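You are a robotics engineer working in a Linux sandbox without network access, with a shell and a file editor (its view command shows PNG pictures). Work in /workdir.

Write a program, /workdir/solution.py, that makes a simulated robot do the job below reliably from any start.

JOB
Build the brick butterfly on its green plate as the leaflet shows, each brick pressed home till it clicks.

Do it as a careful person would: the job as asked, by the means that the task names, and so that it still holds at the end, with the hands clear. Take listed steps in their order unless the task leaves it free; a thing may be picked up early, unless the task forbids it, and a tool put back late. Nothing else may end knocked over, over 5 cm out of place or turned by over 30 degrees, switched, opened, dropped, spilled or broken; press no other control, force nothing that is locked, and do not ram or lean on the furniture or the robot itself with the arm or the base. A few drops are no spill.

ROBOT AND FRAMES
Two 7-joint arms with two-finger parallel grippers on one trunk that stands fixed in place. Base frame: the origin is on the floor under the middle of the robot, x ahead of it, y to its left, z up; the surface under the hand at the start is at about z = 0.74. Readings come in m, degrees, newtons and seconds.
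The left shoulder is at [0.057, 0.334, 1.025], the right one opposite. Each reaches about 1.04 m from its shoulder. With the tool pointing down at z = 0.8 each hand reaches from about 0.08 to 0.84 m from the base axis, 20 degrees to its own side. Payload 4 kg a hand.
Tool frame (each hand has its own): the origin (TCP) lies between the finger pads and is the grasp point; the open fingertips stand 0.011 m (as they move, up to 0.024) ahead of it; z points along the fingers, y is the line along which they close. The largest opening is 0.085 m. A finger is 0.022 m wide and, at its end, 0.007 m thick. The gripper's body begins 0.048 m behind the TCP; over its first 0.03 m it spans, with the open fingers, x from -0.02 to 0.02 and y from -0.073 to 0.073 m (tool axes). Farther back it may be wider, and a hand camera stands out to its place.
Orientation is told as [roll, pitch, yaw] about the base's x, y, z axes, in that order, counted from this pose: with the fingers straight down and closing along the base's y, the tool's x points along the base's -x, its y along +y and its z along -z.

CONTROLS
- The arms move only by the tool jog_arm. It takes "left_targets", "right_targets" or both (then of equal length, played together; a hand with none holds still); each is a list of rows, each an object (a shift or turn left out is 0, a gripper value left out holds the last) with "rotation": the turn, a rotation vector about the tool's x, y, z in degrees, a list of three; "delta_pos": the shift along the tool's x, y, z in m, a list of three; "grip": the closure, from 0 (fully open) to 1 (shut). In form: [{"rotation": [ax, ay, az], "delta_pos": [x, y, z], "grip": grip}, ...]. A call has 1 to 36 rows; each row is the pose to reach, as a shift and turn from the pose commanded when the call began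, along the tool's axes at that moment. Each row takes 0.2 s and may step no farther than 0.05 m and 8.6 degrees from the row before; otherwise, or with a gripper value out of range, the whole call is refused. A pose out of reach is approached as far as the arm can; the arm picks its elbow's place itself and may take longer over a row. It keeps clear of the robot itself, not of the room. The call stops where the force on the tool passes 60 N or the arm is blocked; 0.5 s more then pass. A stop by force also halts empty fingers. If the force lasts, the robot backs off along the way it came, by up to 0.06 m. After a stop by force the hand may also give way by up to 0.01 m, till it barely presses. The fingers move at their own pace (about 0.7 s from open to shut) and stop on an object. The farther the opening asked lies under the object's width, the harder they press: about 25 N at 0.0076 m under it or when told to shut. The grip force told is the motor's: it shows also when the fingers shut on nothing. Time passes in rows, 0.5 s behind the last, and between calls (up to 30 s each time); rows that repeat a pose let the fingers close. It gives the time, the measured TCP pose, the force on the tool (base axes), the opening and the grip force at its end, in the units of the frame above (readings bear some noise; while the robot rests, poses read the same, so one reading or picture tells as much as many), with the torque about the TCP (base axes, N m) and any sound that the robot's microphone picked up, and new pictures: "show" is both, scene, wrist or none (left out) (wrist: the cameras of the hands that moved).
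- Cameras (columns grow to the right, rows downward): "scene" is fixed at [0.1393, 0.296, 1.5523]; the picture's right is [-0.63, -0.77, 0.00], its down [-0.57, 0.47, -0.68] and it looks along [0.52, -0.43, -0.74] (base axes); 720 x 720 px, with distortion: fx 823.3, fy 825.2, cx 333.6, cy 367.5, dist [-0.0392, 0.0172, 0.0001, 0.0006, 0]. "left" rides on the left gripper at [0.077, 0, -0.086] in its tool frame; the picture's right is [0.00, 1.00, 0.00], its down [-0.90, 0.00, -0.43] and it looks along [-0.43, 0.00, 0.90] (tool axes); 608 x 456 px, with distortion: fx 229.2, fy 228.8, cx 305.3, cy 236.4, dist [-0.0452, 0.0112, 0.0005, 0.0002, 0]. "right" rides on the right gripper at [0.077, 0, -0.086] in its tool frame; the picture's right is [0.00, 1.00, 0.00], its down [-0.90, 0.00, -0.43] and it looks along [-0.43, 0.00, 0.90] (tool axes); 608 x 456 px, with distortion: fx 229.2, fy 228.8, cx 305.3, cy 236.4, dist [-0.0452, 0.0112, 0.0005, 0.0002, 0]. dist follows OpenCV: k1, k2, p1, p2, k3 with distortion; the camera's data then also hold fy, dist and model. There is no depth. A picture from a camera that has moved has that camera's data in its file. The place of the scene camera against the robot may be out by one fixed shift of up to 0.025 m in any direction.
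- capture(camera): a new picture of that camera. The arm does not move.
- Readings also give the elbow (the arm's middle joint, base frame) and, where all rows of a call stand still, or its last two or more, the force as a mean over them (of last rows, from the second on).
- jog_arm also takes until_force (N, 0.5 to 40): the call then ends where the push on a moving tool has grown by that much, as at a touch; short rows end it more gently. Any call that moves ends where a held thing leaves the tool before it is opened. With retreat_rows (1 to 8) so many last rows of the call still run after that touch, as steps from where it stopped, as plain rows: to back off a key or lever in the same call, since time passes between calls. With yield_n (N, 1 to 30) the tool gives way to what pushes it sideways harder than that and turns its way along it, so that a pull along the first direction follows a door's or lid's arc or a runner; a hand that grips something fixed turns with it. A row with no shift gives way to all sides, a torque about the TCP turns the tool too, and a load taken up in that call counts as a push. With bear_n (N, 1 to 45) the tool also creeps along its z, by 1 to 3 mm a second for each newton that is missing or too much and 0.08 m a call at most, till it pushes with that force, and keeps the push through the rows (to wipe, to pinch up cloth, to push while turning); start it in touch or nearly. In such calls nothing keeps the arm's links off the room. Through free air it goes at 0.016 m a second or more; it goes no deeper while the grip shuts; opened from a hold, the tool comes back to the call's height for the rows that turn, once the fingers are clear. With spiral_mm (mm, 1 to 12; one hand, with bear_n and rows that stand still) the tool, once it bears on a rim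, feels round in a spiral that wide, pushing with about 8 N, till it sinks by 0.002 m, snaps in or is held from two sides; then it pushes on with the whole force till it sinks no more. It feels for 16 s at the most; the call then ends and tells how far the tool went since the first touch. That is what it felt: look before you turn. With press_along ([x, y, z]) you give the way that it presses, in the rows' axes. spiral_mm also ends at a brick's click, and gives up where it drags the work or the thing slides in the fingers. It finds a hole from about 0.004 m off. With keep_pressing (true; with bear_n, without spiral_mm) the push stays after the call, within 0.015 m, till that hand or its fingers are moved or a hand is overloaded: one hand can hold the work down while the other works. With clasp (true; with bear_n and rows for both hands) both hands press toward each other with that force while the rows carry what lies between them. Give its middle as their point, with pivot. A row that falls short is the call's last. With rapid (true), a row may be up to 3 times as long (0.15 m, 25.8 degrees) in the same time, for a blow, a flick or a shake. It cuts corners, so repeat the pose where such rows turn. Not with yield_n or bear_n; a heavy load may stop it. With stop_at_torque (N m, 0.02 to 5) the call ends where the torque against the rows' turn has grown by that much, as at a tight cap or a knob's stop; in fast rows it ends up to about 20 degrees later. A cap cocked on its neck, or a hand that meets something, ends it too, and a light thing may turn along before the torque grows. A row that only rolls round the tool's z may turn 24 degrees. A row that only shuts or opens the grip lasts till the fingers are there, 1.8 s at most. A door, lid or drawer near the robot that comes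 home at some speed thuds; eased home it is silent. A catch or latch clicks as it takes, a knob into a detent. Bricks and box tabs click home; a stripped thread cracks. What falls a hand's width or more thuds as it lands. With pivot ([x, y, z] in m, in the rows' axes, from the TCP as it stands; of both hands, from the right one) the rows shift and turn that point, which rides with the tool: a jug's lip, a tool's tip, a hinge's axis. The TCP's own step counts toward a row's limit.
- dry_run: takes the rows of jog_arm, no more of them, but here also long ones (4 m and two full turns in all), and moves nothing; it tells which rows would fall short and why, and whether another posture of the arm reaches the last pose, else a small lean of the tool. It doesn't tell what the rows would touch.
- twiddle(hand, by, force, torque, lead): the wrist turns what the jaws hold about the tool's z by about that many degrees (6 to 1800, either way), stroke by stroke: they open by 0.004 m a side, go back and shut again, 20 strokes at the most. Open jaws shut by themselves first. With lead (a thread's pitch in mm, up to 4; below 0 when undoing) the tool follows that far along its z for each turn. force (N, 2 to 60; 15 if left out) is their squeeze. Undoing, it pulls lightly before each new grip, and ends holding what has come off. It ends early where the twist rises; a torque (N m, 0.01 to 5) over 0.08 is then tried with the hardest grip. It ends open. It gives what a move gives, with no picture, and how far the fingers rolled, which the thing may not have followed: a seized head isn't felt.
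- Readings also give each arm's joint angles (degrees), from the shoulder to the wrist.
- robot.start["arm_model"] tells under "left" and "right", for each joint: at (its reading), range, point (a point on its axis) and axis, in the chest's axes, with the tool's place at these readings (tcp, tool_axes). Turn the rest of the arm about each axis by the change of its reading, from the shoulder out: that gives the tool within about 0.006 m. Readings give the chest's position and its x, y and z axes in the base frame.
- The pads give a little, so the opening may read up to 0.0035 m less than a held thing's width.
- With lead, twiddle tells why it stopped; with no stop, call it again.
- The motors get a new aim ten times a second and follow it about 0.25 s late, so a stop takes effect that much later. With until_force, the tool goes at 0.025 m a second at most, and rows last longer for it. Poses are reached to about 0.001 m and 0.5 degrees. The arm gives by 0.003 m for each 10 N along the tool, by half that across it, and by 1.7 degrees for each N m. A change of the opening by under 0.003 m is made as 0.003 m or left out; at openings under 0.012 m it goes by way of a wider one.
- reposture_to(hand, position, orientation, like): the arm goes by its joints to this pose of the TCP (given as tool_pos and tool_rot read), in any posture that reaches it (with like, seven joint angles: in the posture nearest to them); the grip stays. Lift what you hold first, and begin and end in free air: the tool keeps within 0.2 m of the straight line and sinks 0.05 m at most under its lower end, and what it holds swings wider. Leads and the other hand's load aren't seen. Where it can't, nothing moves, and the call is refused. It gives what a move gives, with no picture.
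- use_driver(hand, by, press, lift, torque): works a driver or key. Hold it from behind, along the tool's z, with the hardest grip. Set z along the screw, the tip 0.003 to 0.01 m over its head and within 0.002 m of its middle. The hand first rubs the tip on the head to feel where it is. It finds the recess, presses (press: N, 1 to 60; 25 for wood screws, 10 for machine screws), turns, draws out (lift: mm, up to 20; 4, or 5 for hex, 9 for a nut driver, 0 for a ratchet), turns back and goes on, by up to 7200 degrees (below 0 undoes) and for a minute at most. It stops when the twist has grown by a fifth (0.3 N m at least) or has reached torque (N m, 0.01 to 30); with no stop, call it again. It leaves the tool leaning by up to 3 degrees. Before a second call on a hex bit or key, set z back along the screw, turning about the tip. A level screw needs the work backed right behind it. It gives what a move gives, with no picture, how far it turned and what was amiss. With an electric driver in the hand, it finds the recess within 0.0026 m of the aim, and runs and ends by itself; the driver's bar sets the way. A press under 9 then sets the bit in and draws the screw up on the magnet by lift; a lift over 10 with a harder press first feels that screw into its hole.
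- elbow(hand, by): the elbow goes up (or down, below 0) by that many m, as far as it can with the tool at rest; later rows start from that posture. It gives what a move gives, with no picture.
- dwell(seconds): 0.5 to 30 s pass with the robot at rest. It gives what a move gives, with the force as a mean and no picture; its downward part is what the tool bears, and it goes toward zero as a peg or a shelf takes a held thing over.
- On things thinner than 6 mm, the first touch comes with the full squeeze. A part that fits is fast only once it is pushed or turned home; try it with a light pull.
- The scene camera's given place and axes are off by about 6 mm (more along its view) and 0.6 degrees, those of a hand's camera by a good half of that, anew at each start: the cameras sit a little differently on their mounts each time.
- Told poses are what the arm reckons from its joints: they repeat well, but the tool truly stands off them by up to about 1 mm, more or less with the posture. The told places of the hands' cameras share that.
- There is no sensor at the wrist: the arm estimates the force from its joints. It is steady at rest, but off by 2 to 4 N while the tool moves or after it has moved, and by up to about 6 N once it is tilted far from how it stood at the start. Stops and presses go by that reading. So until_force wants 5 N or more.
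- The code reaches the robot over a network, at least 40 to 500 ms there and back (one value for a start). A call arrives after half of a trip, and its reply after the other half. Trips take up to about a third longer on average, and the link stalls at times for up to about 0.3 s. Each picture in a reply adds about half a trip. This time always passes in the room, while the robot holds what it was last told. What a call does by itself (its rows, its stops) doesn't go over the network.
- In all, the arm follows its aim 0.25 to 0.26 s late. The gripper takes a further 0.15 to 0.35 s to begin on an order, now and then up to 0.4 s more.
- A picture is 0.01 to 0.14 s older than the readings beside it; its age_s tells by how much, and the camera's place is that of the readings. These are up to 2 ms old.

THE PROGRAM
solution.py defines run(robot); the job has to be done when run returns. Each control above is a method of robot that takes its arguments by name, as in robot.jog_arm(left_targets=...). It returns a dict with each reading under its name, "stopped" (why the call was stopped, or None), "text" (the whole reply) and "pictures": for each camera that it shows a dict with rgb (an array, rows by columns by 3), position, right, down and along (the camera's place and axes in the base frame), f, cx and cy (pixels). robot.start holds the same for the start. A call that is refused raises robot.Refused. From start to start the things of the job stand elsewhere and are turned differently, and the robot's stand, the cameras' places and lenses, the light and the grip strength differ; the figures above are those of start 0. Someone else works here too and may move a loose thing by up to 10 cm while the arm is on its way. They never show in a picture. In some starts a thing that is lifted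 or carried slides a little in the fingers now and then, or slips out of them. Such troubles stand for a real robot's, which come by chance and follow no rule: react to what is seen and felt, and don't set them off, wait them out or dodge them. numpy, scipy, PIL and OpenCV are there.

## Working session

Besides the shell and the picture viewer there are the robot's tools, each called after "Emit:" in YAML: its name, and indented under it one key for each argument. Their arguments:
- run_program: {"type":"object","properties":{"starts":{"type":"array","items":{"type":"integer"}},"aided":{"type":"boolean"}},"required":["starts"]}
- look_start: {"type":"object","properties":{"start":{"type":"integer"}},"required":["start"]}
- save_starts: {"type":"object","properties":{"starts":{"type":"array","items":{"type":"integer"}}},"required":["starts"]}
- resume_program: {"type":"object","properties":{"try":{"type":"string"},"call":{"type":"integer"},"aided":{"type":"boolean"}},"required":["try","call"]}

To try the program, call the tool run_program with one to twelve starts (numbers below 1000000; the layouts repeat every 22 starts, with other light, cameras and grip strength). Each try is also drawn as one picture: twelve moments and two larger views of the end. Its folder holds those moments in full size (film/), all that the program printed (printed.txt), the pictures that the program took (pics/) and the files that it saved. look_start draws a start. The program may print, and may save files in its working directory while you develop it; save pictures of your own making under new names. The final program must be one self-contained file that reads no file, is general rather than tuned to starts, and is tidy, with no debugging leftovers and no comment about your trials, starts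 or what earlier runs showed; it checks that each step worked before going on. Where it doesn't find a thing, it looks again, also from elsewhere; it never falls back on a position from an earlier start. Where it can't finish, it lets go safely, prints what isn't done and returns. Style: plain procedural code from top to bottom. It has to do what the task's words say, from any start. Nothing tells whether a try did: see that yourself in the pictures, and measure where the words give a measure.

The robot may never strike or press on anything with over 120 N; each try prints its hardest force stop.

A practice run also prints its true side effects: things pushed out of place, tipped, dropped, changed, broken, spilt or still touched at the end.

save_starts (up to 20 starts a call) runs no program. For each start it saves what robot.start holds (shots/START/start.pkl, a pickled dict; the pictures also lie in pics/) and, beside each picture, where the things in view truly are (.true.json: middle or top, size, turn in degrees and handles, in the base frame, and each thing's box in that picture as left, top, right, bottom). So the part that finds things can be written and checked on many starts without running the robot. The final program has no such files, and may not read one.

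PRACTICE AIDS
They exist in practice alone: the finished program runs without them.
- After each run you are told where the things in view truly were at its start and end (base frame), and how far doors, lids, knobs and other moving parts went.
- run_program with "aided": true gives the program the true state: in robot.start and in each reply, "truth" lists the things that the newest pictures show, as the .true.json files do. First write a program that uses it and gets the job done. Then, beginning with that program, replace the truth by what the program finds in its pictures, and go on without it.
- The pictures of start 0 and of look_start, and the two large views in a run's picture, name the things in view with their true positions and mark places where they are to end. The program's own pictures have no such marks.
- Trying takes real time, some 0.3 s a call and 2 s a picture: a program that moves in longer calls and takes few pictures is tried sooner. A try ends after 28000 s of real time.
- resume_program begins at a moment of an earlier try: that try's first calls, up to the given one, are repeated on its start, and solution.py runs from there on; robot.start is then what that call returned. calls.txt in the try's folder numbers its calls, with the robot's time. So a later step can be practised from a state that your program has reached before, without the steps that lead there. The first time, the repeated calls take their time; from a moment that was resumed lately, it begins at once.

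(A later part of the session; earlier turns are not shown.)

```bash
cd /workdir && cat dev/p8_handle.py
```

```text
def grip_width(kind, axis):
    return 2 * STUD_RADIUS if axis == "studs" else STUDS[kind][axis != "x"] * PITCH - 2 * GAP


def strain(s, hand, G):
    """How near a pose comes to the wrist's stop, from 0 (far from it) to 1."""
    return (abs(nearest(heading_of(G) - bearing(s, hand, G[:3, 3]), 0)) / 180) ** 4


def easy_heading(s, hand, p, lean):
    """The heading at which the hand leans so far with its wrist out to its own side, where it doesn't flip over."""
    return bearing(s, hand, p) - 1.2 * lean * np.sign(s.shoulder[hand][1])


def with_room(s, points, hand, G, width, cost):
    """The grip at G with the opening that suits the room there best, or None."""
    grips = []
    for play in (0.008, 0.005, 0.003):
        gap = clearance(s, points, G, width + 2 * play)
        if gap > 0.001:
            grips.append(SimpleNamespace(hand=hand, G=G, width=width, opening=width + 2 * play,
                                         cost=cost + (0.008 - play) * 150 + max(0, 0.005 - gap) * 150))
    return min(grips, key=lambda grip: grip.cost, default=None)


def building_pose(brick, place, heading):
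    """Where the upright hand stands to take a brick for that place; it leaves the brick's lower part free."""
    tips = {"studs": (-PITCH / 2, 0, BODY + 0.0003), "high": (0, 0, 0.0105)}.get(place.grip, (0, 0, 0.0082))
    return hand_pose(*apply(brick.T, np.array(tips)) + (0, 0, fingertip(grip_width(brick.kind, place.grip))), heading)


def building_grip(s, brick, place, about=None):
    """The easiest grip on an upright brick that suits its place, at about that heading if one is given; or None."""
    hand, points, grips = s.builder, obstacles(s, brick), []
    first = yaw_of(brick.T) + (90 if place.grip in ("x", "studs") else 0)
    for heading in first + np.arange(0, 360, min(180, SYMMETRY[brick.kind])):
        G = building_pose(brick, place, heading)
        if reachable(s, hand, G) and strain(s, hand, G) < 0.6 and (about is None or abs(nearest(heading - about, 0)) < 12):
            cost = strain(s, hand, G) + (brick.kind == "slope") * strain(s, hand, s.plate @ place.T @ inv(brick.T) @ G)
            grips.append(with_room(s, points, hand, G, grip_width(brick.kind, place.grip), cost))
    return min(filter(None, grips), key=lambda grip: grip.cost, default=None)


def skew(kind, closing):
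    """How far fingers that close along this direction of a brick are from lying flat on two of its sides."""
    x, y, z = np.degrees(np.arccos(np.abs(closing).clip(0, 1)))
    return min(90 - z, z + 15) if kind == "round" else min(x + 15 * (kind == "slope"), y, z + 15)


def upright_lean(T):
    """The lean of the hand at which a brick that is held like this stands upright."""
    return nearest(np.degrees(np.arctan2(T[0, 2], -T[2, 2])), 20)


def moving_grip(s, brick):
    """The easiest grip of either hand on a brick that lies any way up, by which it can best be turned upright."""
    points, options, best = obstacles(s, brick), [], None
    centre = apply(brick.T, np.array([0, 0, BODY / 2]))
    headings = [np.degrees(np.arctan2(y, x)) + more for x, y, z in brick.T[:3, :3].T if abs(z) < 0.7 for more in (90, -90)]
    for hand in s.shoulder:
        for heading in headings + list(range(0, 360, 20)):
            for lean in (-30, -15, 0, 15, 25, 35, 45):
                G = hand_pose(*centre, heading, lean)
                T = inv(G) @ brick.T
                unturned = 100 if abs(T[1, 2]) > 0.5 else abs(upright_lean(T) - np.clip(upright_lean(T), -15, 60))
                awkward = 1 + abs(nearest(heading - easy_heading(s, hand, centre, lean), 0)) / 120
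                cost = skew(brick.kind, T[1, :3]) / 15 + unturned / 20 + awkward * abs(lean) / 60 + 0.8 * (hand != s.builder)
                extent = apply(T, hull_points(brick.kind))[:, 1]
                for depth, more in ((0.008, 0), (0.003, 0.4), (-0.002, 1)):
                    pose = G @ frame((0, middle_of(extent), depth - fingertip(np.ptp(extent))))
                    pose = raised(pose, max(0, s.table + 0.0025 - apply(pose, finger_solids(np.ptp(extent))[0])[:, 2].min()))
                    if reachable(s, hand, pose) and strain(s, hand, pose) < 0.6:
                        options.append((cost + more + strain(s, hand, pose), hand, pose, np.ptp(extent)))
    for cost, hand, pose, width in sorted(options, key=lambda option: option[0]):
        if best is not None and best.cost < cost:
            break
        best = min(filter(None, (best, with_room(s, points, hand, pose, width, cost + doubts(s, brick.at) * DICE.random()))),
                   key=lambda grip: grip.cost, default=None)
    return best


def holding(s, held):
    return abs(s.reading[held.hand + "_width"] - held.width) < 0.004


def strike_off(s, brick):
    s.loose = [other for other in s.loose if other is not brick]


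def grasp(s, brick, grip, T):
    """Go down on a brick that lies at T, shut the fingers and lift it. Returns whether the hand holds it."""
    hand, G = grip.hand, grip.G
    short = sink(s, hand, G[2, 3])
    width = set_fingers(s, hand, 0) if short < 0.003 else 0
    say("  pick", hand, show(G), "short %.1f" % (short * 1000), "width", width, "of %.4f" % grip.width, s.reading[hand + "_finger_force"])  #dbg
    if not grip.width / 2 < width < grip.width + 0.004:
        set_fingers(s, hand, grip.opening)
        lift(s, hand, 0.04)
        s.doubts.append(brick.at)
        brick.T = None
        return False
    strike_off(s, brick)
    s.held = SimpleNamespace(hand=hand, brick=brick, width=width, opening=grip.opening, T=inv(raised(G, short)) @ T)
    s.lost = None if brick is s.lost else s.lost
    lift(s, hand, 0.014)
    return True


def pick(s, brick, place, heading):
    """Take a brick for that place, after a close look at it from that side. Returns whether the hand holds it."""
    hand = s.builder
    if not inspect(s, hand, brick, heading):
        brick.T = None
    grip = building_grip(s, brick, place, heading) if brick.T is not None and brick.kind == place.kind else None
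    if grip is None:
        s.doubts.append(brick.at)
        return False
    G = grip.G
    move(s, hand, raised(G, max(0.03, s.aim[hand][2, 3] - G[2, 3])), raised(G, 0.024), opening=grip.opening, rest=4)
    return grasp(s, brick, grip, flat(*brick.T[:3, 3], heading_of(G)) if brick.kind == "round" else brick.T)


def free_spots(s, size, near, keep_out=()):
    """Places on the table with room for a thing of that radius; first come roomy ones within the builder's reach."""
    spots = floor_grid(np.arange(s.front + 0.035, 0.8, 0.008), np.arange(*s.span, 0.008), s.table).reshape(-1, 3)
    room = cKDTree(np.vstack([obstacles(s)[:, :2], *keep_out])).query(spots[:, :2])[0] - size
    beyond = np.maximum(0, radius(s, s.builder, spots) - (REACH - 0.015))
    cost = (40 * np.maximum(0, 0.022 - room) + 6 * np.maximum(0, 0.035 - room) + 0.5 * (beyond > 0) + 3 * beyond
            + 0.3 * norm(spots[:, :2] - near, axis=1) + 3 * np.maximum(0, 0.16 - norm(spots - s.plate[:3, 3], axis=1)))
    return [spots[k] for k in np.argsort(cost) if room[k] > 0.006]


def resting_pose(s, held, keep_out):
    """A tool pose that sets the held brick down with room around it, as nearly upright as the hand can lean."""
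    hand, points, hull = held.hand, obstacles(s), apply(held.T, hull_points(held.brick.kind))
    solid, wanted = np.vstack([hull, *finger_solids(held.width)[:2]]), upright_lean(held.T) * (abs(held.T[1, 2]) < 0.5)
    size = norm(corners(held.brick.kind)[:, :2], axis=1).max() + 0.01 * held.brick.tipped
    spots = free_spots(s, size, s.aim[hand][:2, 3], keep_out)
    for lean in dict.fromkeys(np.clip(wanted, (-30, -15, 0), (65, 55, 40))):
        for spot in spots[:60] + spots[60::12]:
            for more in (0, 25, -25, 50, -50, 90, -90)[:7 if abs(lean) < 30 else 3]:
                G = hand_pose(0, 0, 0, easy_heading(s, hand, spot, lean) + more, lean)
                G = frame(spot - (*apply(G, middle_of(hull))[:2], apply(G, solid)[:, 2].min())) @ G
                if reachable(s, hand, G) and clearance(s, points, G, held.opening) > 0.003:
                    return G
    return None


def note_loss(s):
    lift(s, s.held.hand, 0.03)
    s.lost, s.held, s.stale = s.held.brick, None, True


def put_down(s, keep_out=()):
    """Set the held brick on a free part of the table and let go."""
    held, brick, hand = s.held, s.held.brick, s.held.hand
    for _ in range(4):
        G = resting_pose(s, held, keep_out)
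        if G is None:
            break
        travel(s, hand, raised(G, 0.03))
        short = sink(s, hand, G[2, 3], past=0.006 if brick.tipped else 0.001) if holding(s, held) else 0
        say("  put down", show(G), "lean %.0f" % upright_lean(inv(G)), "short %.1f" % (short * 1000))  #dbg
        if not holding(s, held):
            return note_loss(s)
        if short < 0.012:
            was_tipped = brick.tipped
            note_brick(s, brick, brick.kind, raised(s.aim[hand], G[2, 3] - s.aim[hand][2, 3]) @ held.T)
            brick.T = None if was_tipped or brick.tipped else brick.T
            s.loose.append(brick)
            set_fingers(s, hand, held.opening)
            s.held = None
            return lift(s, hand, 0.04)
        lift(s, hand, 0.02)
        keep_out, s.stale = [*keep_out, footprint("2x3", G @ held.T)], True
    raise Stuck("there is no free place on the table")


def ready(s, hand):
    s.stale = s.stale or hand not in s.calibrated and not calibrate(s, hand)
    return not s.stale


def examine(s, brick):
    """Make sure that the brick's kind and pose are known; one that isn't where it was seen is struck off."""
    hand = s.builder if radius(s, s.builder, brick.at) < 0.8 else min(s.shoulder, key=lambda h: radius(s, h, brick.at))
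    if brick.T is None and ready(s, hand):
        on_plate = np.abs(apply(inv(s.plate), np.r_[brick.at, 0])[:2]).max() < 5 * PITCH + 0.005
        if (on_plate or not inspect(s, hand, brick, bearing(s, hand, brick.at))) and not study(s, hand, brick):
            strike_off(s, brick)
            s.doubts.append(brick.at)
            s.stale = True
    return brick.T is not None


def ferry(s, brick, keep_out=()):
    """Move a brick to a free place near the building hand, turning it upright. Returns whether it has room for a grip."""
    grip = moving_grip(s, brick)
    say("ferry", LABELS[brick.colour], brick.kind, brick.at, "TIPPED" if brick.tipped else "", grip and (grip.hand, "%.0f" % upright_lean(inv(grip.G)), "%.3f %.2f" % (grip.opening, grip.cost)))  #dbg
    if grip is not None and ready(s, grip.hand):
        above = raised(grip.G, max(0.024, brick.top + 0.032 - grip.G[2, 3]))
        if not travel(s, grip.hand, above, opening=grip.opening):
            s.doubts.append(brick.at)
        elif grasp(s, brick, grip, brick.T):
            put_down(s, [*keep_out, brick.cells])
    return grip is not None


def shift_aside(s, brick, keep_out=()):
    """Move a brick away, or else the neighbour that keeps the fingers from it."""
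    if examine(s, brick) and not ferry(s, brick, keep_out):
        s.doubts.append(brick.at)
        near = [other for other in s.loose if other is not brick and norm(other.at - brick.at) < 0.09]
        any(not examine(s, other) or ferry(s, other, keep_out) for other in sorted(near, key=lambda b: norm(b.at - brick.at)))


def fetch(s, place):
    """Take the next step toward holding a brick as that place needs it. Returns whether the building hand does."""
    bricks = [b for b in s.loose if b.colour == place.colour and b.kind in (None, place.kind)]
    if not bricks:
        s.searches += 1
        if s.searches > 4:
            raise Stuck(f"a {LABELS[place.colour]} brick can't be found")
        s.lost, s.stale = s.lost or SimpleNamespace(colour=place.colour, kind=place.kind), True
        return False
    brick = min(bricks, key=lambda b: radius(s, s.builder, b.at) + doubts(s, b.at))
    if not examine(s, brick) or brick.kind != place.kind:
        return False
    grip = None if brick.tipped or doubts(s, brick.at) % 3 == 2 else building_grip(s, brick, place)
    if grip is None:
        shift_aside(s, brick)
    return grip is not None and pick(s, brick, place, heading_of(grip.G))


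def resurvey(s):
    s.stale = False
    if s.surveys > 24 or not any(survey(s) for _ in range(3)):
        raise Stuck("the plate or a brick can't be found")
    if s.lost is not None:
        search_plate(s)


def furthest_place(s, T):
    return radius(s, s.builder, apply(T, np.array([place.T[:3, 3] for place in s.places[len(s.built):]]))).max()


def swept(s, shift):
    return np.vstack([footprint("plate", s.plate)[::3] + k * shift for k in np.linspace(0, 1, 2 + int(norm(shift) / 0.02))])


def in_the_way(s, shift):
    area = cKDTree(swept(s, shift))
    return [brick for brick in s.loose if area.query(brick.cells)[0].min() < (0.014 if shift.any() else 0.007)]


def needed_shift(s):
    """How the plate is best moved for the hand to build on it upright."""
    if furthest_place(s, s.plate) < REACH + 0.005:
        return np.zeros(2)
    shifts = floor_grid(np.arange(-0.24, 0.01, 0.01), np.arange(-0.2, 0.2, 0.02), 0).reshape(-1, 3)
    edge = apply(s.plate, corners("plate"))[:, 0].min() - s.front
    shifts = [v[:2] for v in shifts if edge + v[0] > 0.01 and furthest_place(s, frame(v) @ s.plate) < REACH - 0.01]
    if not shifts:
        raise Stuck("the plate can't be brought within reach")
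    return min(sorted(shifts, key=norm)[:60], key=lambda v: norm(v) + 0.05 * len(in_the_way(s, v)))


def slide_plate(s, shift):
    """Press the plate flat with the fingertips on its free rows, and draw it along the table."""
    hand, top = s.builder, apply(s.plate, np.array([-4.3 * PITCH, 0, PLATE + STUD_HEIGHT]))
    poses = [leaned(s, hand, top, heading, fingertip(0.04)) for heading in (yaw_of(s.plate), bearing(s, hand, top))]
    G = next((T for T in poses if T is not None), None)
    if G is not None:
        G = raised(G, top[2] - apply(G, finger_solids(0.04)[0])[:, 2].min())
        travel(s, hand, raised(G, 0.025), opening=0.04)
        if abs(sink(s, hand, G[2, 3], past=0.01, step=0.003)) < 0.005:
            pressed = raised(s.aim[hand], -0.004)
            move(s, hand, pressed, frame((*shift, 0)) @ pressed, step=0.005, until_force=30)
        lift(s, hand, 0.04)
    s.stale = s.stale or overview(s, s.plate[:2, 3] + shift, yaw_of(s.plate)) is None


def plate_ready(s):
    """Take the next step toward a plate that is clear of loose bricks and within reach. Returns whether it was so."""
    shift = needed_shift(s)
    blocking = [brick for brick in in_the_way(s, shift) if shift.any() or doubts(s, brick.at) < 4]
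    if blocking:
        say("clear the way", shift, len(blocking))  #dbg
        brick = min(blocking, key=lambda b: doubts(s, b.at) - norm(b.at - s.plate[:2, 3]))
        if brick.T is None:
            examine(s, brick)
        else:
            shift_aside(s, brick, [swept(s, shift)])
    elif shift.any():
        before = s.plate[:2, 3]
        s.stale = overview(s, before, yaw_of(s.plate)) is None or norm(s.plate[:2, 3] - before) > 0.01
        if not s.stale:
            slide_plate(s, shift)
    return not blocking and not shift.any()
```

```bash
cd /workdir && cat dev/p9_build.py
```

```text
def see_held(s, view, held):
    """Measure how the brick sits in the fingers. Returns whether it still sits as it was taken."""
    model = visible_edges(view, [(held.brick.kind, held.T)], view.tool)
    if len(model[0]) < 10:
        return False
    shifts = [(x, 0, z) for x in np.arange(-0.005, 0.0051, 0.001) for z in np.arange(-0.004, 0.0041, 0.001)]
    start = best_of(view, model, [view.tool @ frame(v) for v in shifts])
    free, free_share = fit([(view, model)], start, (0.005, 0.0005, 0.005, 0.005, 0.1, 0.01))
    firm, firm_share = fit([(view, model)], view.tool, (0.0015, 0.0005, 0.0002, 0.003, 0.004, 0.008))
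    slide = six(inv(view.tool @ held.T) @ free @ held.T)
    slid = free_share > max(firm_share + 0.2, 0.7) and (abs(slide[2]) > 0.002 or norm(slide[3:5]) > 0.05)
    say("  held free", slide[:3] * 1000, np.degrees(slide[3:]), "%.2f" % free_share, "firm", six(inv(view.tool) @ firm @ held.T)[:3] * 1000, np.degrees(six(inv(view.tool) @ firm)[3:]), "%.2f" % firm_share)  #dbg
    mark(view, model, free if slid else firm)  #dbg
    held.seen = inv(view.tool) @ (free if slid else firm) @ held.T
    if slid:
        held.T = held.seen
    return not slid and firm_share > 0.35


def standoff(s, place):
    """A small shift away from the bricks that the new one will stand next to, in the plate's frame."""
    def box(p):
        points = apply(p.T, corners(p.kind))
        return points.min(0), points.max(0)

    away, (low, high) = np.zeros(3), box(place)
    for other in s.built:
        other_low, other_high = box(other)
        gaps = np.maximum(low - other_high, other_low - high)
        if gaps.max() < 0.001 and np.sum(gaps < -0.005) == 2 and gaps[2] < -0.005:
            away[gaps.argmax()] += np.sign(low - other_low)[gaps.argmax()]
    return 0.002 * np.sign(away)


def seat_pose(s, place, held, shift=(0, 0, 0)):
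    """The upright tool pose that has the held brick in its place, or so far from it along the plate's axes."""
    brick = s.plate @ frame(shift) @ place.T @ turn("z", held.turn)
    upright = hand_pose(0, 0, 0, heading_of(brick @ inv(held.seen)))
    x, y, _ = brick[:3, 3] - (upright @ held.seen)[:3, 3]
    return frame((x, y, s.table + place.T[2, 3] + shift[2] + held.T[2, 3])) @ upright


def choose_turn(s, place, held):
    """Of the ways round that the brick fits its place with the fingers where they have room, take the easiest."""
    across = abs(held.T[1, 1]) > 0.7
    first = 90 if place.kind == "2x2" and not across else 0

    def effort(angle):
        held.turn = angle
        return strain(s, held.hand, seat_pose(s, place, held))

    held.turn = min([0] if place.kind == "slope" else [first, first + 180], key=effort)


def see_plate(s, view, others=()):
    """Measure the plate anew. Returns whether it still lies flat at about the same place."""
    T = track_plate(s, view, level(s, s.plate), others)
    if T is None or T[2, 3] > max(s.table + 0.0005, s.plate[2, 3]) + 0.0013:
        return False
    s.plate = T
    return True


def sight(s, place, held):
    """Measure the plate and the held brick in one picture. Returns what is amiss, if anything."""
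    view = look(s, held.hand)
    if not holding(s, held):
        return "lost"
    if not see_held(s, view, held):
        return "askew"
    return None if see_plate(s, view, [(place.kind, view.tool @ held.seen)]) else "moved"


def pushing(s, hand, pose, force):
    """What to ask of the arm for a push straight down at a pose: under load it gives way upward and a little outward."""
    outward = (pose[:2, 3] - s.shoulder[hand][:2]) / radius(s, hand, pose[:3, 3])
    return frame(-GIVE * force * np.r_[0.19 * outward, 1]) @ pose


def press(s, hand, pose, kind, clicks):
    """Press down at a pose, harder and harder till so many bricks are home, then ease off along the same line.
    A held brick that doesn't begin to sink is off its studs, and isn't forced. Returns the height reached."""
    for stage, force in enumerate(PUSHES[kind]):
        unstopped = move(s, hand, pushing(s, hand, raised(pose, 0.003), force + 5), step=0.002, rest=2, until_force=40)
        height = tool(s, hand)[2, 3] - pose[2, 3]
        F = apply(turn("z", -bearing(s, hand, pose[:3, 3])), np.array(s.reading[hand + "_ft_force"]))  #dbg
        say("    stage", force, "h %.1f" % (height * 1000), "F", F.round(1), "xy", (tool(s, hand) - pose)[:2, 3] * 1000, "r %.2f" % radius(s, hand, pose[:3, 3]), s.clicks - clicks)  #dbg
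        highest = 0.0027 if s.held is not None and stage >= 2 else 0.006
        if s.clicks >= clicks or not unstopped or not -0.0015 < height < highest:
            break
    if unstopped:
        move(s, hand, raised(pose, height), step=0.003, until_force=40)
    return height


def top_pose(s, place, heading):
    """Where the shut fingertips bear on the middle of a brick: on its studs, or on a slope's ridge beside them."""
    T, point = s.plate @ place.T, stud_tops(place.kind).mean(0)
    if place.kind == "slope":
        lengthwise = abs(np.cos(np.radians(heading - yaw_of(T)))) > 0.7
        point = np.array([(FINGER_HALF_WIDTH if lengthwise else 0.007) - 0.0023, 0, BODY])
    return hand_pose(*apply(T, point)[:2], s.table + place.T[2, 3] + point[2] + fingertip(0), heading)


def press_top(s, place, heading, clicks):
    """Press on a brick that stands on its place with the shut fingers. Returns how high above its seat it stands."""
    hand = s.builder
    above = raised(top_pose(s, place, heading), 0.014)
    move(s, hand, raised(s.aim[hand], max(0, above[2, 3] - s.aim[hand][2, 3])), above, step=0.006)
    see_plate(s, look(s, hand), [(place.kind, s.plate @ place.T)])
    top = top_pose(s, place, heading)
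    move(s, hand, raised(top, 0.012), opening=0, rest=5)
    height = press(s, hand, top, place.kind, clicks)
    say("  ON TOP %.1f" % (height * 1000), s.clicks - clicks)  #dbg
    move(s, hand, raised(top, 0.014), step=0.005)
    return height


def let_go(s, held):
    """Open the fingers only so far that their backs keep clear of the neighbouring bricks."""
    set_fingers(s, held.hand, held.width + 0.004)
    s.held = None


def take_again(s, place, held, height):
    """Grip the brick that stands so high above its seat."""
    grasp = raised(seat_pose(s, place, held), height)
    move(s, held.hand, raised(grasp, s.aim[held.hand][2, 3] - grasp[2, 3]), opening=held.width + 0.005, rest=5)
    sink(s, held.hand, grasp[2, 3])
    set_fingers(s, held.hand, 0)
    s.held = held


def press_home(s, place, held):
    """Set the held brick on its place, press it home and let go. Returns what was amiss, if anything."""
    hand, held.seen, clicks = held.hand, held.T, s.clicks + 1
    choose_turn(s, place, held)
    above = max(model_height(s) - place.T[2, 3], STUD_HEIGHT) + 0.008
    hover = STUD_HEIGHT + 0.004 + (BODY if place.grip == "studs" else 0)
    travel(s, hand, seat_pose(s, place, held, standoff(s, place) + (0, 0, above)))
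    amiss = sight(s, place, held)
    for attempt, (dx, dy) in enumerate(np.array(SEARCH) / 1000):
        if amiss:
            return amiss
        goal = seat_pose(s, place, held, standoff(s, place) + (0, 0, hover))
        move(s, hand, raised(goal, max(0, s.aim[hand][2, 3] - goal[2, 3])))
        if s.aim[hand][2, 3] > goal[2, 3] + 0.001 and sink(s, hand, goal[2, 3]) > 0.002:
            lift(s, hand, 0.01)
            amiss = sight(s, place, held)
            continue
        amiss = sight(s, place, held)
        if amiss:
            return amiss
        seat = seat_pose(s, place, held, (dx, dy, 0))
        move(s, hand, raised(seat, hover - 0.001))
        off = apply(inv(s.plate @ place.T), (tool(s, hand) @ held.seen)[:3, 3])  #dbg
        height = sink(s, hand, seat[2, 3] + 0.002, step=0.002) + 0.002
        if height < 0.006:
            height = press(s, hand, seat, place.kind, clicks)
        say("  PRESS", place.kind, np.array([dx, dy]) * 1000, "off", off[:2] * 1000, "h %.1f" % (height * 1000), "CLICK" if s.clicks >= clicks else "miss")  #dbg
        engaged = height < 0.002 or height < 0.004 and attempt >= 2 and place.kind != "round"
        if s.clicks < clicks and not engaged:
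            move(s, hand, raised(seat, max(0.009, height + 0.004)), step=0.004)
            if 0.0045 < height < 0.01:
                held.T = frame((0, 0, height - STUD_HEIGHT)) @ held.T
            amiss = sight(s, place, held)
            if amiss != "moved" or sink(s, hand, seat[2, 3] + height, step=0.002) > 0.002:
                continue
        let_go(s, held)
        height = 0 if s.clicks >= clicks else press_top(s, place, heading_of(seat), clicks)
        if s.clicks >= clicks or height < 0.0015:
            return None
        take_again(s, place, held, height)
        lift(s, hand, 0.006, step=0.003)
        amiss = sight(s, place, held)
    return "no click"


def uncovered(s, place):
    tops = apply(place.T, stud_tops(place.kind))
    return not any(np.all(np.abs(apply(inv(other.T), tops)) < (*np.array(STUDS[other.kind]) * PITCH / 2, 0.005), axis=1).any()
                   for other in s.built)


def press_again(s):
    """While fewer bricks have clicked home than are built in, press on the upper ones, the latest first."""
    latest = s.built[-1].T[:3, 3]
    for place in sorted(s.built, key=lambda place: norm(place.T[:3, 3] - latest)):
        if s.clicks >= len(s.built) or not uncovered(s, place):
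            continue
        tops = [top_pose(s, place, yaw_of(s.plate) + more) for more in (0, 90, 180, 270)]
        tops = [top for top in tops if clearance(s, obstacles(s), raised(top, 0.006), 0.016) > 0]
        if tops:
            top = min(tops, key=lambda top: strain(s, s.builder, top))
            say("  AGAIN", s.built.index(place))  #dbg
            travel(s, s.builder, raised(top, 0.014), opening=0.016)
            press_top(s, place, heading_of(top), len(s.built))
            look_at_model(s)


def look_at_model(s):
    lift(s, s.builder, 0.03, step=0.006)
    if overview(s, s.plate[:2, 3], yaw_of(s.plate)) is None:
        resurvey(s)


def set_brick(s, place):
    """Build the held brick in and check it, or else put it back on the table. Returns whether it is built in."""
    shortfall, before = len(s.built) - s.clicks, s.plate[:2, 3]
    amiss = press_home(s, place, s.held)
    say("result", amiss)  #dbg
    if amiss is None:
        s.built.append(place)
        look_at_model(s)
        if len(s.built) - s.clicks > shortfall:
            press_again(s)
    elif amiss == "lost":
        note_loss(s)
    else:
        lift(s, s.builder, 0.03)
        if amiss == "moved":
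            overview(s, before, yaw_of(s.plate))
            s.stale = True
        put_down(s)
        if amiss == "moved" and norm(s.plate[:2, 3] - before) < 0.01:
            slide_plate(s, np.zeros(2))
    return amiss is None


def add_brick(s, place):
    s.searches = 0
    for _ in range(60):
        if s.stale:
            resurvey(s)
        elif plate_ready(s) and fetch(s, place) and set_brick(s, place):
            return
    raise Stuck("a brick couldn't be picked up or didn't go home")


def prepare(s):
    """Find everything, and measure the table's height and the camera's mount."""
    for _ in range(3):
        resurvey(s)
        hand, spot = s.builder, free_spots(s, 0.02, s.plate[:2, 3])[0]
        touch = hand_pose(*spot + (0, 0, fingertip(0)), bearing(s, hand, spot))
        travel(s, hand, raised(touch, 0.02), opening=0)
        height = sink(s, hand, touch[2, 3], past=0.01, step=0.002)
        say("touch", height)  #dbg
        lift(s, hand, 0.04)
        if abs(height) < 0.005:
            s.table += height
            s.plate = level(s, s.plate)
            if calibrate(s, hand):
                return
    raise Stuck("the table and the plate couldn't be measured")


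def run(robot):
    arms = robot.start["arm_model"]
    s = SimpleNamespace(robot=robot, reading=robot.start, table=TABLE, plate=None, builder=None, working=None, held=None,
                        lost=None, built=[], loose=[], doubts=[], calibrated=[], balance={},
                        surveys=0, searches=0, stale=False, clicks=0, span=(-0.5, 0.3))
    s.shoulder = {hand: np.add(robot.start["chest position"], arms[hand]["point"][1]) for hand in ("left", "right")}
    s.wrist_sign = {hand: np.sign(arms[hand]["axis"][6][2]) for hand in s.shoulder}
    s.aim = {hand: tool(s, hand) for hand in s.shoulder}
    s.mount = {hand: np.eye(4) for hand in s.shoulder}
    s.places = [SimpleNamespace(step=step, colour=LABELS.index(colour), kind=kind, grip=grip,
                                T=flat((4.5 - row) * PITCH, (4.5 - column) * PITCH, PLATE + layer * BODY, yaw))
                for step, colour, kind, column, row, layer, yaw, grip in LEAFLET]
    try:
        park(s, "right")
        prepare(s)
        for place in s.places:
            say("=====", len(s.built), LABELS[place.colour], place.kind)  #dbg
            add_brick(s, place)
        press_again(s)
        print("The butterfly is built." if s.clicks >= len(s.built) else "Not done: a brick hasn't clicked home.")
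    except (Stuck, robot.Refused) as reason:
        print(f"Not done: {len(s.places) - len(s.built)} bricks are still missing, because {reason}.")
    finally:  #dbg
        save()  #dbg
    park(s, s.working)
```

```bash
cd /workdir && cat dev/p6_find.py dev/p5_survey.py
```

```text
def model_parts(s):
    return [("plate", np.eye(4))] + [(place.kind, place.T) for place in s.built]


def model_height(s):
    return max(T[2, 3] + hull_points(kind)[:, 2].max() for kind, T in model_parts(s))


def covered_by(s, view, places, margin):
    """Mask of the pixels in and so near to these bricks of the model."""
    mask = np.zeros(view.labels.shape, bool)
    for place in places:
        mask |= outline(view, apply(s.plate @ place.T, hull_points(place.kind)))
    return ndimage.binary_dilation(mask, iterations=margin)


def misfits(s, view, T, others=()):
    """How many cells of the plate, and of a ring around it, show another colour than the model has there."""
    cells = floor_grid(*[(np.arange(12) - 5.5) * PITCH] * 2, 0).reshape(-1, 1, 3)
    spots = (cells + circle(0.004, 4)).reshape(-1, 3)
    wanted = np.where(np.abs(spots).max(1) < 5 * PITCH, GREEN, WOOD)
    spots[wanted == GREEN, 2] = PLATE
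    for place in s.built:
        local = apply(inv(place.T), spots)[:, :2]
        inside = np.all(np.abs(local) < np.array(STUDS[place.kind]) * PITCH / 2, axis=1)
        drop = local[inside, 0].clip(0) * (BODY - LIP) / PITCH * (place.kind == "slope")
        wanted[inside], spots[inside, 2] = place.colour, place.T[2, 3] + BODY - drop
    points = apply(T, spots)
    seen = unobstructed(view, points, [(kind, T @ local) for kind, local in model_parts(s)] + list(others))
    labels = label_at(view, points)
    wrong = np.where(wanted == WOOD, labels == GREEN,
                     (labels != wanted) & ((labels >= GREEN) | (labels == WOOD) & (wanted == GREEN)))
    excused = (wanted == ORANGE) & (labels == YELLOW) | (labels == (s.lost.colour if s.lost else HIDDEN))
    return int(np.sum((wrong & seen & ~excused).reshape(-1, 4).all(1)))


def track_plate(s, view, T, others=()):
    """The plate's pose in a picture, from a guess that is within a few millimetres; None if it isn't there."""
    parts = model_parts(s)
    model = visible_edges(view, parts, T, others)
    if len(model[0]) < 100:
        return None
    few = [column[::max(1, len(column) // 250)] for column in model]
    if view.calibrated:
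        guesses, sigma = [T @ turn("z", yaw) for yaw in (-3, -1.5, 0, 1.5, 3)], (0.005, 0.005, 0.0005, 0.003, 0.003, 0.05)
    else:
        guesses = [frame(k * (T - view.T)[:3, 3]) @ T for k in np.arange(-0.06, 0.061, 0.015)]
        sigma = (0.01, 0.01, 0.01, 0.02, 0.02, 0.05)
    span = np.arange(-0.006, 0.0061, 0.0012)
    T = best_of(view, few, [guess @ frame((x, y, 0)) for guess in guesses for x in span for y in span])
    T, share = fit([(view, visible_edges(view, parts, T, others))], T, sigma)
    wrong = misfits(s, view, T, others)
    say("  plate", show(T), "share %.2f" % share, "wrong", wrong)  #dbg
    mark(view, visible_edges(view, parts, T, others), T)  #dbg
    return T if share > 0.45 and wrong <= 4 else None


def level(s, T):
    return flat(T[0, 3], T[1, 3], s.table, yaw_of(T))


def find_plate(s, view, near, yaw, others=()):
    """The plate's pose from its green outline; of its four turns, the one that suits the bricks on it and `yaw`."""
    span, side = np.arange(-0.22, 0.22, 0.001), 10 * PITCH
    grid = floor_grid(near[0] + span, near[1] + span, s.table + PLATE)
    green = ndimage.binary_opening(label_at(view, grid) == GREEN)
    pieces = sorted((np.float32(grid[cells][:, :2]) for cells in patches(green, 2) if len(cells[0]) > 40), key=len)[::-1]
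    for points in pieces[:3]:
        for piece in pieces:
            if max(cv2.minAreaRect(np.vstack([points, piece]))[1]) < 1.08 * side:
                points = np.vstack([points, piece])
        centre, size, angle = cv2.minAreaRect(points)
        if min(size) < 0.6 * side:
            continue
        xs, ys = ([0] if length > 0.95 * side else np.array([-0.5, 0.5]) * (side - length) for length in size)
        poses = [flat(*centre, s.table, angle) @ flat(x, y, 0, nearest(angle, yaw, 90) - angle + more)
                 for more in (0, 90, -90, 180) for x in xs for y in ys]
        for guess in sorted(poses, key=lambda T: misfits(s, view, T, others))[:len(xs) * len(ys)]:
            T = track_plate(s, view, guess, others)
            if T is not None:
                return T
    return None


def overview(s, near, yaw):
    """Look down on the plate, from more than one place if need be, and note where it lies."""
    hand = s.builder
    for back, side, height in ((0.085, 0, 0.13), (0.1, 0.04, 0.2), (0.12, -0.06, 0.24)):
        travel(s, hand, drawn_in(s, hand, hand_pose(near[0] - back, near[1] + side, s.table + height, 0, 25)))
        view = look(s, hand)
        T = find_plate(s, view, near, yaw)
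        if T is not None:
            s.plate = level(s, T)
            return view
    return None


def survey(s):
    """Look the whole table over from above, and note the plate and the loose bricks."""
    views, near, far = [], (0.5, 20), (0.68, 30)
    sway = 0.03 * (s.surveys % 3 - 1) * (s.surveys > 0)
    s.surveys += 1
    for hand, stops in (("left", [(near, 0.08), (far, 0.08), (far, 0.3), (near, 0.3)]),
                        ("right", [(near, -0.34), (near, -0.52), (far, -0.52), (far, -0.34), (far, -0.13), (near, -0.13)])):
        for (x, lean), y in stops:
            travel(s, hand, hand_pose(x, y + sway, s.table + 0.22, 0, lean), opening=FULL_OPENING)
            views.append(look(s, hand))
    centre = map_table(s, views)
    if centre is None:
        return False
    s.builder = s.builder or min(s.shoulder, key=lambda hand: radius(s, hand, centre))
    if overview(s, centre, 0 if s.plate is None else yaw_of(s.plate)) is None:
        return False
    for view in views:
        view.labels[covered_by(s, view, s.built, 4 if view.calibrated else 12)] = HIDDEN
    s.loose = find_bricks(s, views)
    s.span = min([b.at[1] for b in s.loose] + [s.span[0]]), max([b.at[1] for b in s.loose] + [s.span[1]])
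    say("survey", len(s.loose), "front", s.front, *["%s %d,%d" % (LABELS[b.colour], *b.at * 1000) for b in s.loose])  #dbg
    return True


def stud_contrast(view, tops):
    """How clearly a stud's rim shows at each of these points."""
    rims = [tops[..., None, :] + circle(radius, 12) for radius in (0.0018, (STUD_RADIUS + HOLE_RADIUS) / 2, 0.0055)]
    hole, rim, beside = (sample(view.image, project(view, points)).mean(-1) for points in rims)
    return (np.clip(rim - hole, -30, 30) + np.clip(rim - beside, -30, 30)).mean(-1) / 2 * (label_at(view, tops) != HIDDEN)


def colour_worth(view, colour):
    """For each pixel, how much it speaks for a brick of that colour."""
    worth = np.full(len(LABELS), -1, np.float32)
    worth[[HIDDEN, GREY, EDGE, BLACK, WHITE]] = 0, 0.2, 0.1, 0, 0.3
    worth[YELLOW] = 0.5 if colour == ORANGE else -1
    worth[colour] = 1
    return worth[view.labels]


def rough_matches(view, colour, kind, at):
    """For each turn of a brick, the pose near that point which best suits the colour and the studs in the picture."""
    span, middle = np.arange(-0.04, 0.0401, 0.001), at + (0, 0, BODY / 2)
    studs = stud_contrast(view, at + floor_grid(span, span, BODY + STUD_HEIGHT))
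    studs = np.minimum(studs / max(0.8 * studs.max(), 2), 1) - 0.3
    shifts = floor_grid(span[22:-22], span[22:-22], 0).reshape(-1, 3)
    per_metre = (project(view, middle + np.eye(3)[:2] * 1e-3) - project(view, middle)) / 1e-3
    margin, matches = 400, []
    picture = np.pad(colour_worth(view, colour), margin)
    du, dv = np.round(shifts[:, :2] @ per_metre).astype(int).T
    for yaw in [0] if kind == "round" else np.arange(0, SYMMETRY[kind], 5):
        uv = project(view, apply(flat(*at, yaw), hull_points(kind))).clip(-100, np.array(view.labels.shape[::-1]) + 100)
        (u, v), (w, h) = uv.min(0).astype(int) + margin, np.ptp(uv, axis=0).astype(int) + 2
        hull = cv2.convexHull(np.int32((uv + margin - (u, v)) * 16))
        stencil = cv2.fillConvexPoly(np.zeros((h, w), np.float32), hull, 1, cv2.LINE_8, 4)
        window = picture[v + dv.min():v + h + dv.max(), u + du.min():u + w + du.max()]
        cover = cv2.matchTemplate(window, stencil, cv2.TM_CCORR)[dv - dv.min(), du - du.min()] / abs(np.linalg.det(per_metre))
        tops = (shifts[:, None] + apply(turn("z", yaw), stud_tops(kind)))[..., :2]
        score = cover / 4e-4 + ndimage.map_coordinates(studs, (tops.T - span[0]) / 0.001, order=1).sum(0)
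        k = score.argmax()
        matches.append(SimpleNamespace(score=score[k], cover=cover[k], T=flat(*at + shifts[k], yaw)))
    return matches


def identify(s, view, colour, at):
    """The kind and pose of the upright brick of that colour at about that place, or None."""
    readings = []
    for kind in sorted({place.kind for place in s.places if place.colour == colour}):
        matches, part = rough_matches(view, colour, kind, np.r_[at, s.table]), [(kind, np.eye(4))]
        first = max(range(len(matches)), key=lambda k: matches[k].score)
        for k in range(first, first + len(matches), 18):
            match = max((matches[j % len(matches)] for j in range(k - 3, k + 4)), key=lambda match: match.score)
            model = visible_edges(view, part, match.T)
            if len(model[0]) < 10:
                continue
            span = np.arange(-0.002, 0.0021, 0.001)
            T = best_of(view, model, [match.T @ flat(x, y, 0, yaw) for x in span for y in span for yaw in (0, -4, 4)])
            sigma = (0.005, 0.005, 0.001, 0.004, 0.004, 1e-4 if kind == "round" else 0.2)
            T, share = fit([(view, visible_edges(view, part, T))], T, sigma)
            readings.append(SimpleNamespace(kind=kind, T=T, cover=match.cover, share=share,
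                                            studs=stud_contrast(view, apply(T, stud_tops(kind)))))
    if not readings:
        return None
    clear = max(max(r.studs.mean() for r in readings), 2)
    for r in readings:
        r.score = np.sum(np.minimum(r.studs / clear, 1) - 0.4) + 4 * r.share + r.cover / 4e-4
        if r.kind == "slope":
            r.score -= stud_contrast(view, apply(r.T, stud_tops("2x2")[2:])).min().clip(0) / clear
    best = max(readings, key=lambda r: r.score)
    say("  identify", LABELS[colour], *["| %s %s sc %.1f cov %.1f sh %.2f st %s" % (r.kind, show(r.T)[[0, 1, 2, 5]].round(1), r.score, r.cover * 1e4, r.share, r.studs.round().astype(int)) for r in sorted(readings, key=lambda r: -r.score)[:2]])  #dbg
    mark(view, visible_edges(view, [(best.kind, np.eye(4))], best.T), best.T)  #dbg
    cover = best.cover / (np.prod(STUDS[best.kind]) * PITCH ** 2)
    return best if best.share > (0.7 if cover > 0.4 else 0.8) and cover > -0.3 and best.studs.min() > 1.5 else None


def note_brick(s, brick, kind, T):
    brick.tipped = T[2, 2] < np.cos(np.radians(5)) or T[2, 3] > s.table + 0.003
    brick.kind, brick.T = kind, T if brick.tipped else level(s, T)
    layers = np.linspace(0, BODY + STUD_HEIGHT, 6 if brick.tipped else 1)
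    brick.cells = np.vstack([footprint(kind, brick.T @ frame((0, 0, z))) for z in layers])
    brick.at, brick.top = brick.cells.mean(0), apply(brick.T, hull_points(kind))[:, 2].max()


def inspect(s, hand, brick, heading):
    """Look at a loose brick from close by, and note its kind and pose. Returns whether it is there."""
    pose = leaned(s, hand, (*brick.at, s.table + 0.012), heading, 0.065)
    if pose is None or not travel(s, hand, pose @ frame((-0.02, 0, 0)), opening=FULL_OPENING):
        return False
    seen = identify(s, look(s, hand), brick.colour, brick.at)
    if seen is not None:
        note_brick(s, brick, seen.kind, seen.T)
    return seen is not None


def calibrate(s, hand):
    """Find how a hand's camera really sits on its mount. The building hand looks at the plate from several sides;
    the other one compares what it sees with what the building hand saw."""
    ahead, sights = bearing(s, hand, s.plate[:3, 3]), []
    if hand == s.builder:
        stands = [(-0.02, 0.03, 0.11, 90), (-0.06, -0.03, 0.1, 0), (-0.02, 0.03, 0.09, 0), (-0.02, -0.03, 0.11, -90)]
        poses = [drawn_in(s, hand, flat(*s.plate[:3, 3], ahead) @ hand_pose(*stand)) for stand in stands]
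    else:
        poses = [leaned(s, hand, s.plate[:3, 3], ahead, away, (25, 35, 45, 55)) for away in (0.14, 0.18, 0.22, 0.26)]
        poses = [T for T in poses if T is not None][:1]
    for pose in poses:
        travel(s, hand, pose, opening=FULL_OPENING)
        view = look(s, hand)
        T = find_plate(s, view, s.plate[:2, 3], yaw_of(s.plate))
        if T is None:
            return False
        sights.append((view.T, inv(view.T) @ T))
    free = hand == s.builder

    def errors(x):
        plate = inv(s.plate @ flat(x[6], x[7], 0, x[8])) if free else inv(s.plate)
        misses = [six(plate @ camera @ nudge(x[:6]) @ seen) * np.repeat([1000, 200], 3) for camera, seen in sights]
        return np.r_[np.ravel(misses), x[:3] * 50, x[3:6] * 30]

    x = least_squares(errors, np.zeros(9), x_scale=[0.001] * 8 + [1]).x
    say("calibration", hand, x[:3] * 1000, np.degrees(x[3:6]), "worst", np.abs(errors(x)).max())  #dbg
    if np.abs(errors(x)).max() > 1.5:
        return False
    s.mount[hand], s.plate = nudge(x[:6]), s.plate @ flat(x[6], x[7], 0, x[8])
    s.calibrated.append(hand)
    return True
def patches(mask, bridge=1):
    numbers, count = ndimage.label(ndimage.binary_dilation(mask, iterations=bridge))
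    numbers[~mask] = 0
    return [np.nonzero(numbers == k + 1) for k in range(count)]


def filled(mask):
    hull = cv2.convexHull(cv2.findNonZero(np.uint8(mask)))
    return cv2.fillConvexPoly(np.zeros(mask.shape, np.uint8), hull, 1) > 0


def map_table(s, views):
    """Find the table's front edge, the leaflet, and roughly the plate, in a plan pieced together from the pictures."""
    grid = floor_grid(np.arange(0.4, 1.06, CELL), np.arange(-0.85, 0.6, CELL), s.table + PLATE)
    layers = np.array([label_at(view, grid) for view in views])
    slant = np.array([norm(grid[..., :2] - view.T[:2, 3], axis=-1) for view in views])
    labels = np.take_along_axis(layers, (slant + (layers == HIDDEN)).argmin(0)[None], 0)[0]
    middle = labels[:, np.abs(grid[0, :, 1]) < 0.3]
    s.front = grid[np.argmax((middle == WOOD).sum(1) > 0.4 * middle.shape[1]), 0, 0]
    printed = (labels == GREEN) & (grid[..., 0] > 0.9) & (np.abs(grid[..., 1]) < 0.45)
    sheet = np.zeros_like(printed)
    for cells in patches(labels > GREY, 2) if printed.any() else []:
        x, y = grid[cells][:, :2].T
        if len(x) > 30 and x.max() > 0.98 and x.min() > 0.75 and abs(y.mean() - np.median(grid[printed][:, 1])) < 0.36:
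            sheet[cells] = True
    if sheet.any():
        columns = sheet.any(0)
        slope, offset = theilslopes(grid[sheet.argmax(0)[columns], 0, 0], grid[0, columns, 1], method="joint")[:2]
        sheet = filled(sheet & (grid[..., 0] > slope * grid[..., 1] + offset - 0.006))
    s.sheet = grid[sheet][:, :2]
    green = patches((labels == GREEN) & ~sheet & (grid[..., 0] > s.front), 2)
    square = [cells for cells in green if 0.008 < len(cells[0]) * CELL ** 2 < 0.032]
    s.dbg_labels = labels  #dbg
    return grid[max(square, key=lambda cells: len(cells[0]))].mean(0)[:2] if square else None


def colour_patches(s, view, colour, centre, radius):
    """Brick-sized patches of a colour around a place, as points at half a brick's height."""
    span = np.arange(-radius, radius, CELL)
    grid = floor_grid(centre[0] + span, centre[1] + span, s.table + 0.012)
    least, most = (0.5e-4, 7e-4) if colour in (RED, WHITE) else (2.5e-4, 50e-4)
    mask = ndimage.binary_opening(label_at(view, grid) == colour, np.ones((2, 2)))
    return [grid[cells] for cells in patches(mask) if least < len(cells[0]) * CELL ** 2 < most]


def middle_of(points):
    return (points.min(0) + points.max(0)) / 2


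def find_bricks(s, views):
    """Loose bricks on the table, each from the picture that shows it most nearly from above."""
    found, bricks = [], []
    taken = cKDTree(np.vstack([s.sheet, footprint("plate", s.plate)]))
    for view in views:
        for colour in (BLACK, WHITE, PURPLE, PINK, RED, ORANGE, YELLOW):
            for points in colour_patches(s, view, colour, view.T[:2, 3], 0.3):
                middle = middle_of(points)
                slant = norm(middle[:2] - view.T[:2, 3])
                ring = label_at(view, middle + circle(norm(points - middle, axis=1).max() + 0.01, 40))
                if (slant < 0.27 and s.front < middle[0] < 1.0 and np.mean(ring == WOOD) > 0.35
                        and taken.query(middle[:2])[0] > 0.008):
                    small = len(points) * CELL ** 2 < (1.5e-4 if colour in (RED, WHITE) else 7e-4)
                    found.append((slant + 0.3 * small + 0.3 * np.mean(ring == HIDDEN) + (colour == WHITE) + 0.1 * (colour in (BLACK, YELLOW)), colour, points))
    for _, colour, points in sorted(found, key=lambda item: item[0]):
        at = middle_of(points)[:2]
        if all(norm(other.cells - at, axis=1).min() > 0.012 and norm(points[:, :2] - other.at, axis=1).min() > 0.006
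               for other in bricks):
            bricks.append(SimpleNamespace(colour=colour, kind=None, T=None, at=at, cells=points[:, :2],
                                          top=s.table + BODY + STUD_HEIGHT))
    return bricks


def footprint(kind, T):
    """Points spread over the ground that a part covers."""
    a, b = (np.linspace(-1, 1, 4 * n + 1) * (n * PITCH / 2 - GAP) for n in STUDS[kind])
    return apply(T, floor_grid(a, b, 0).reshape(-1, 3))[:, :2]
```

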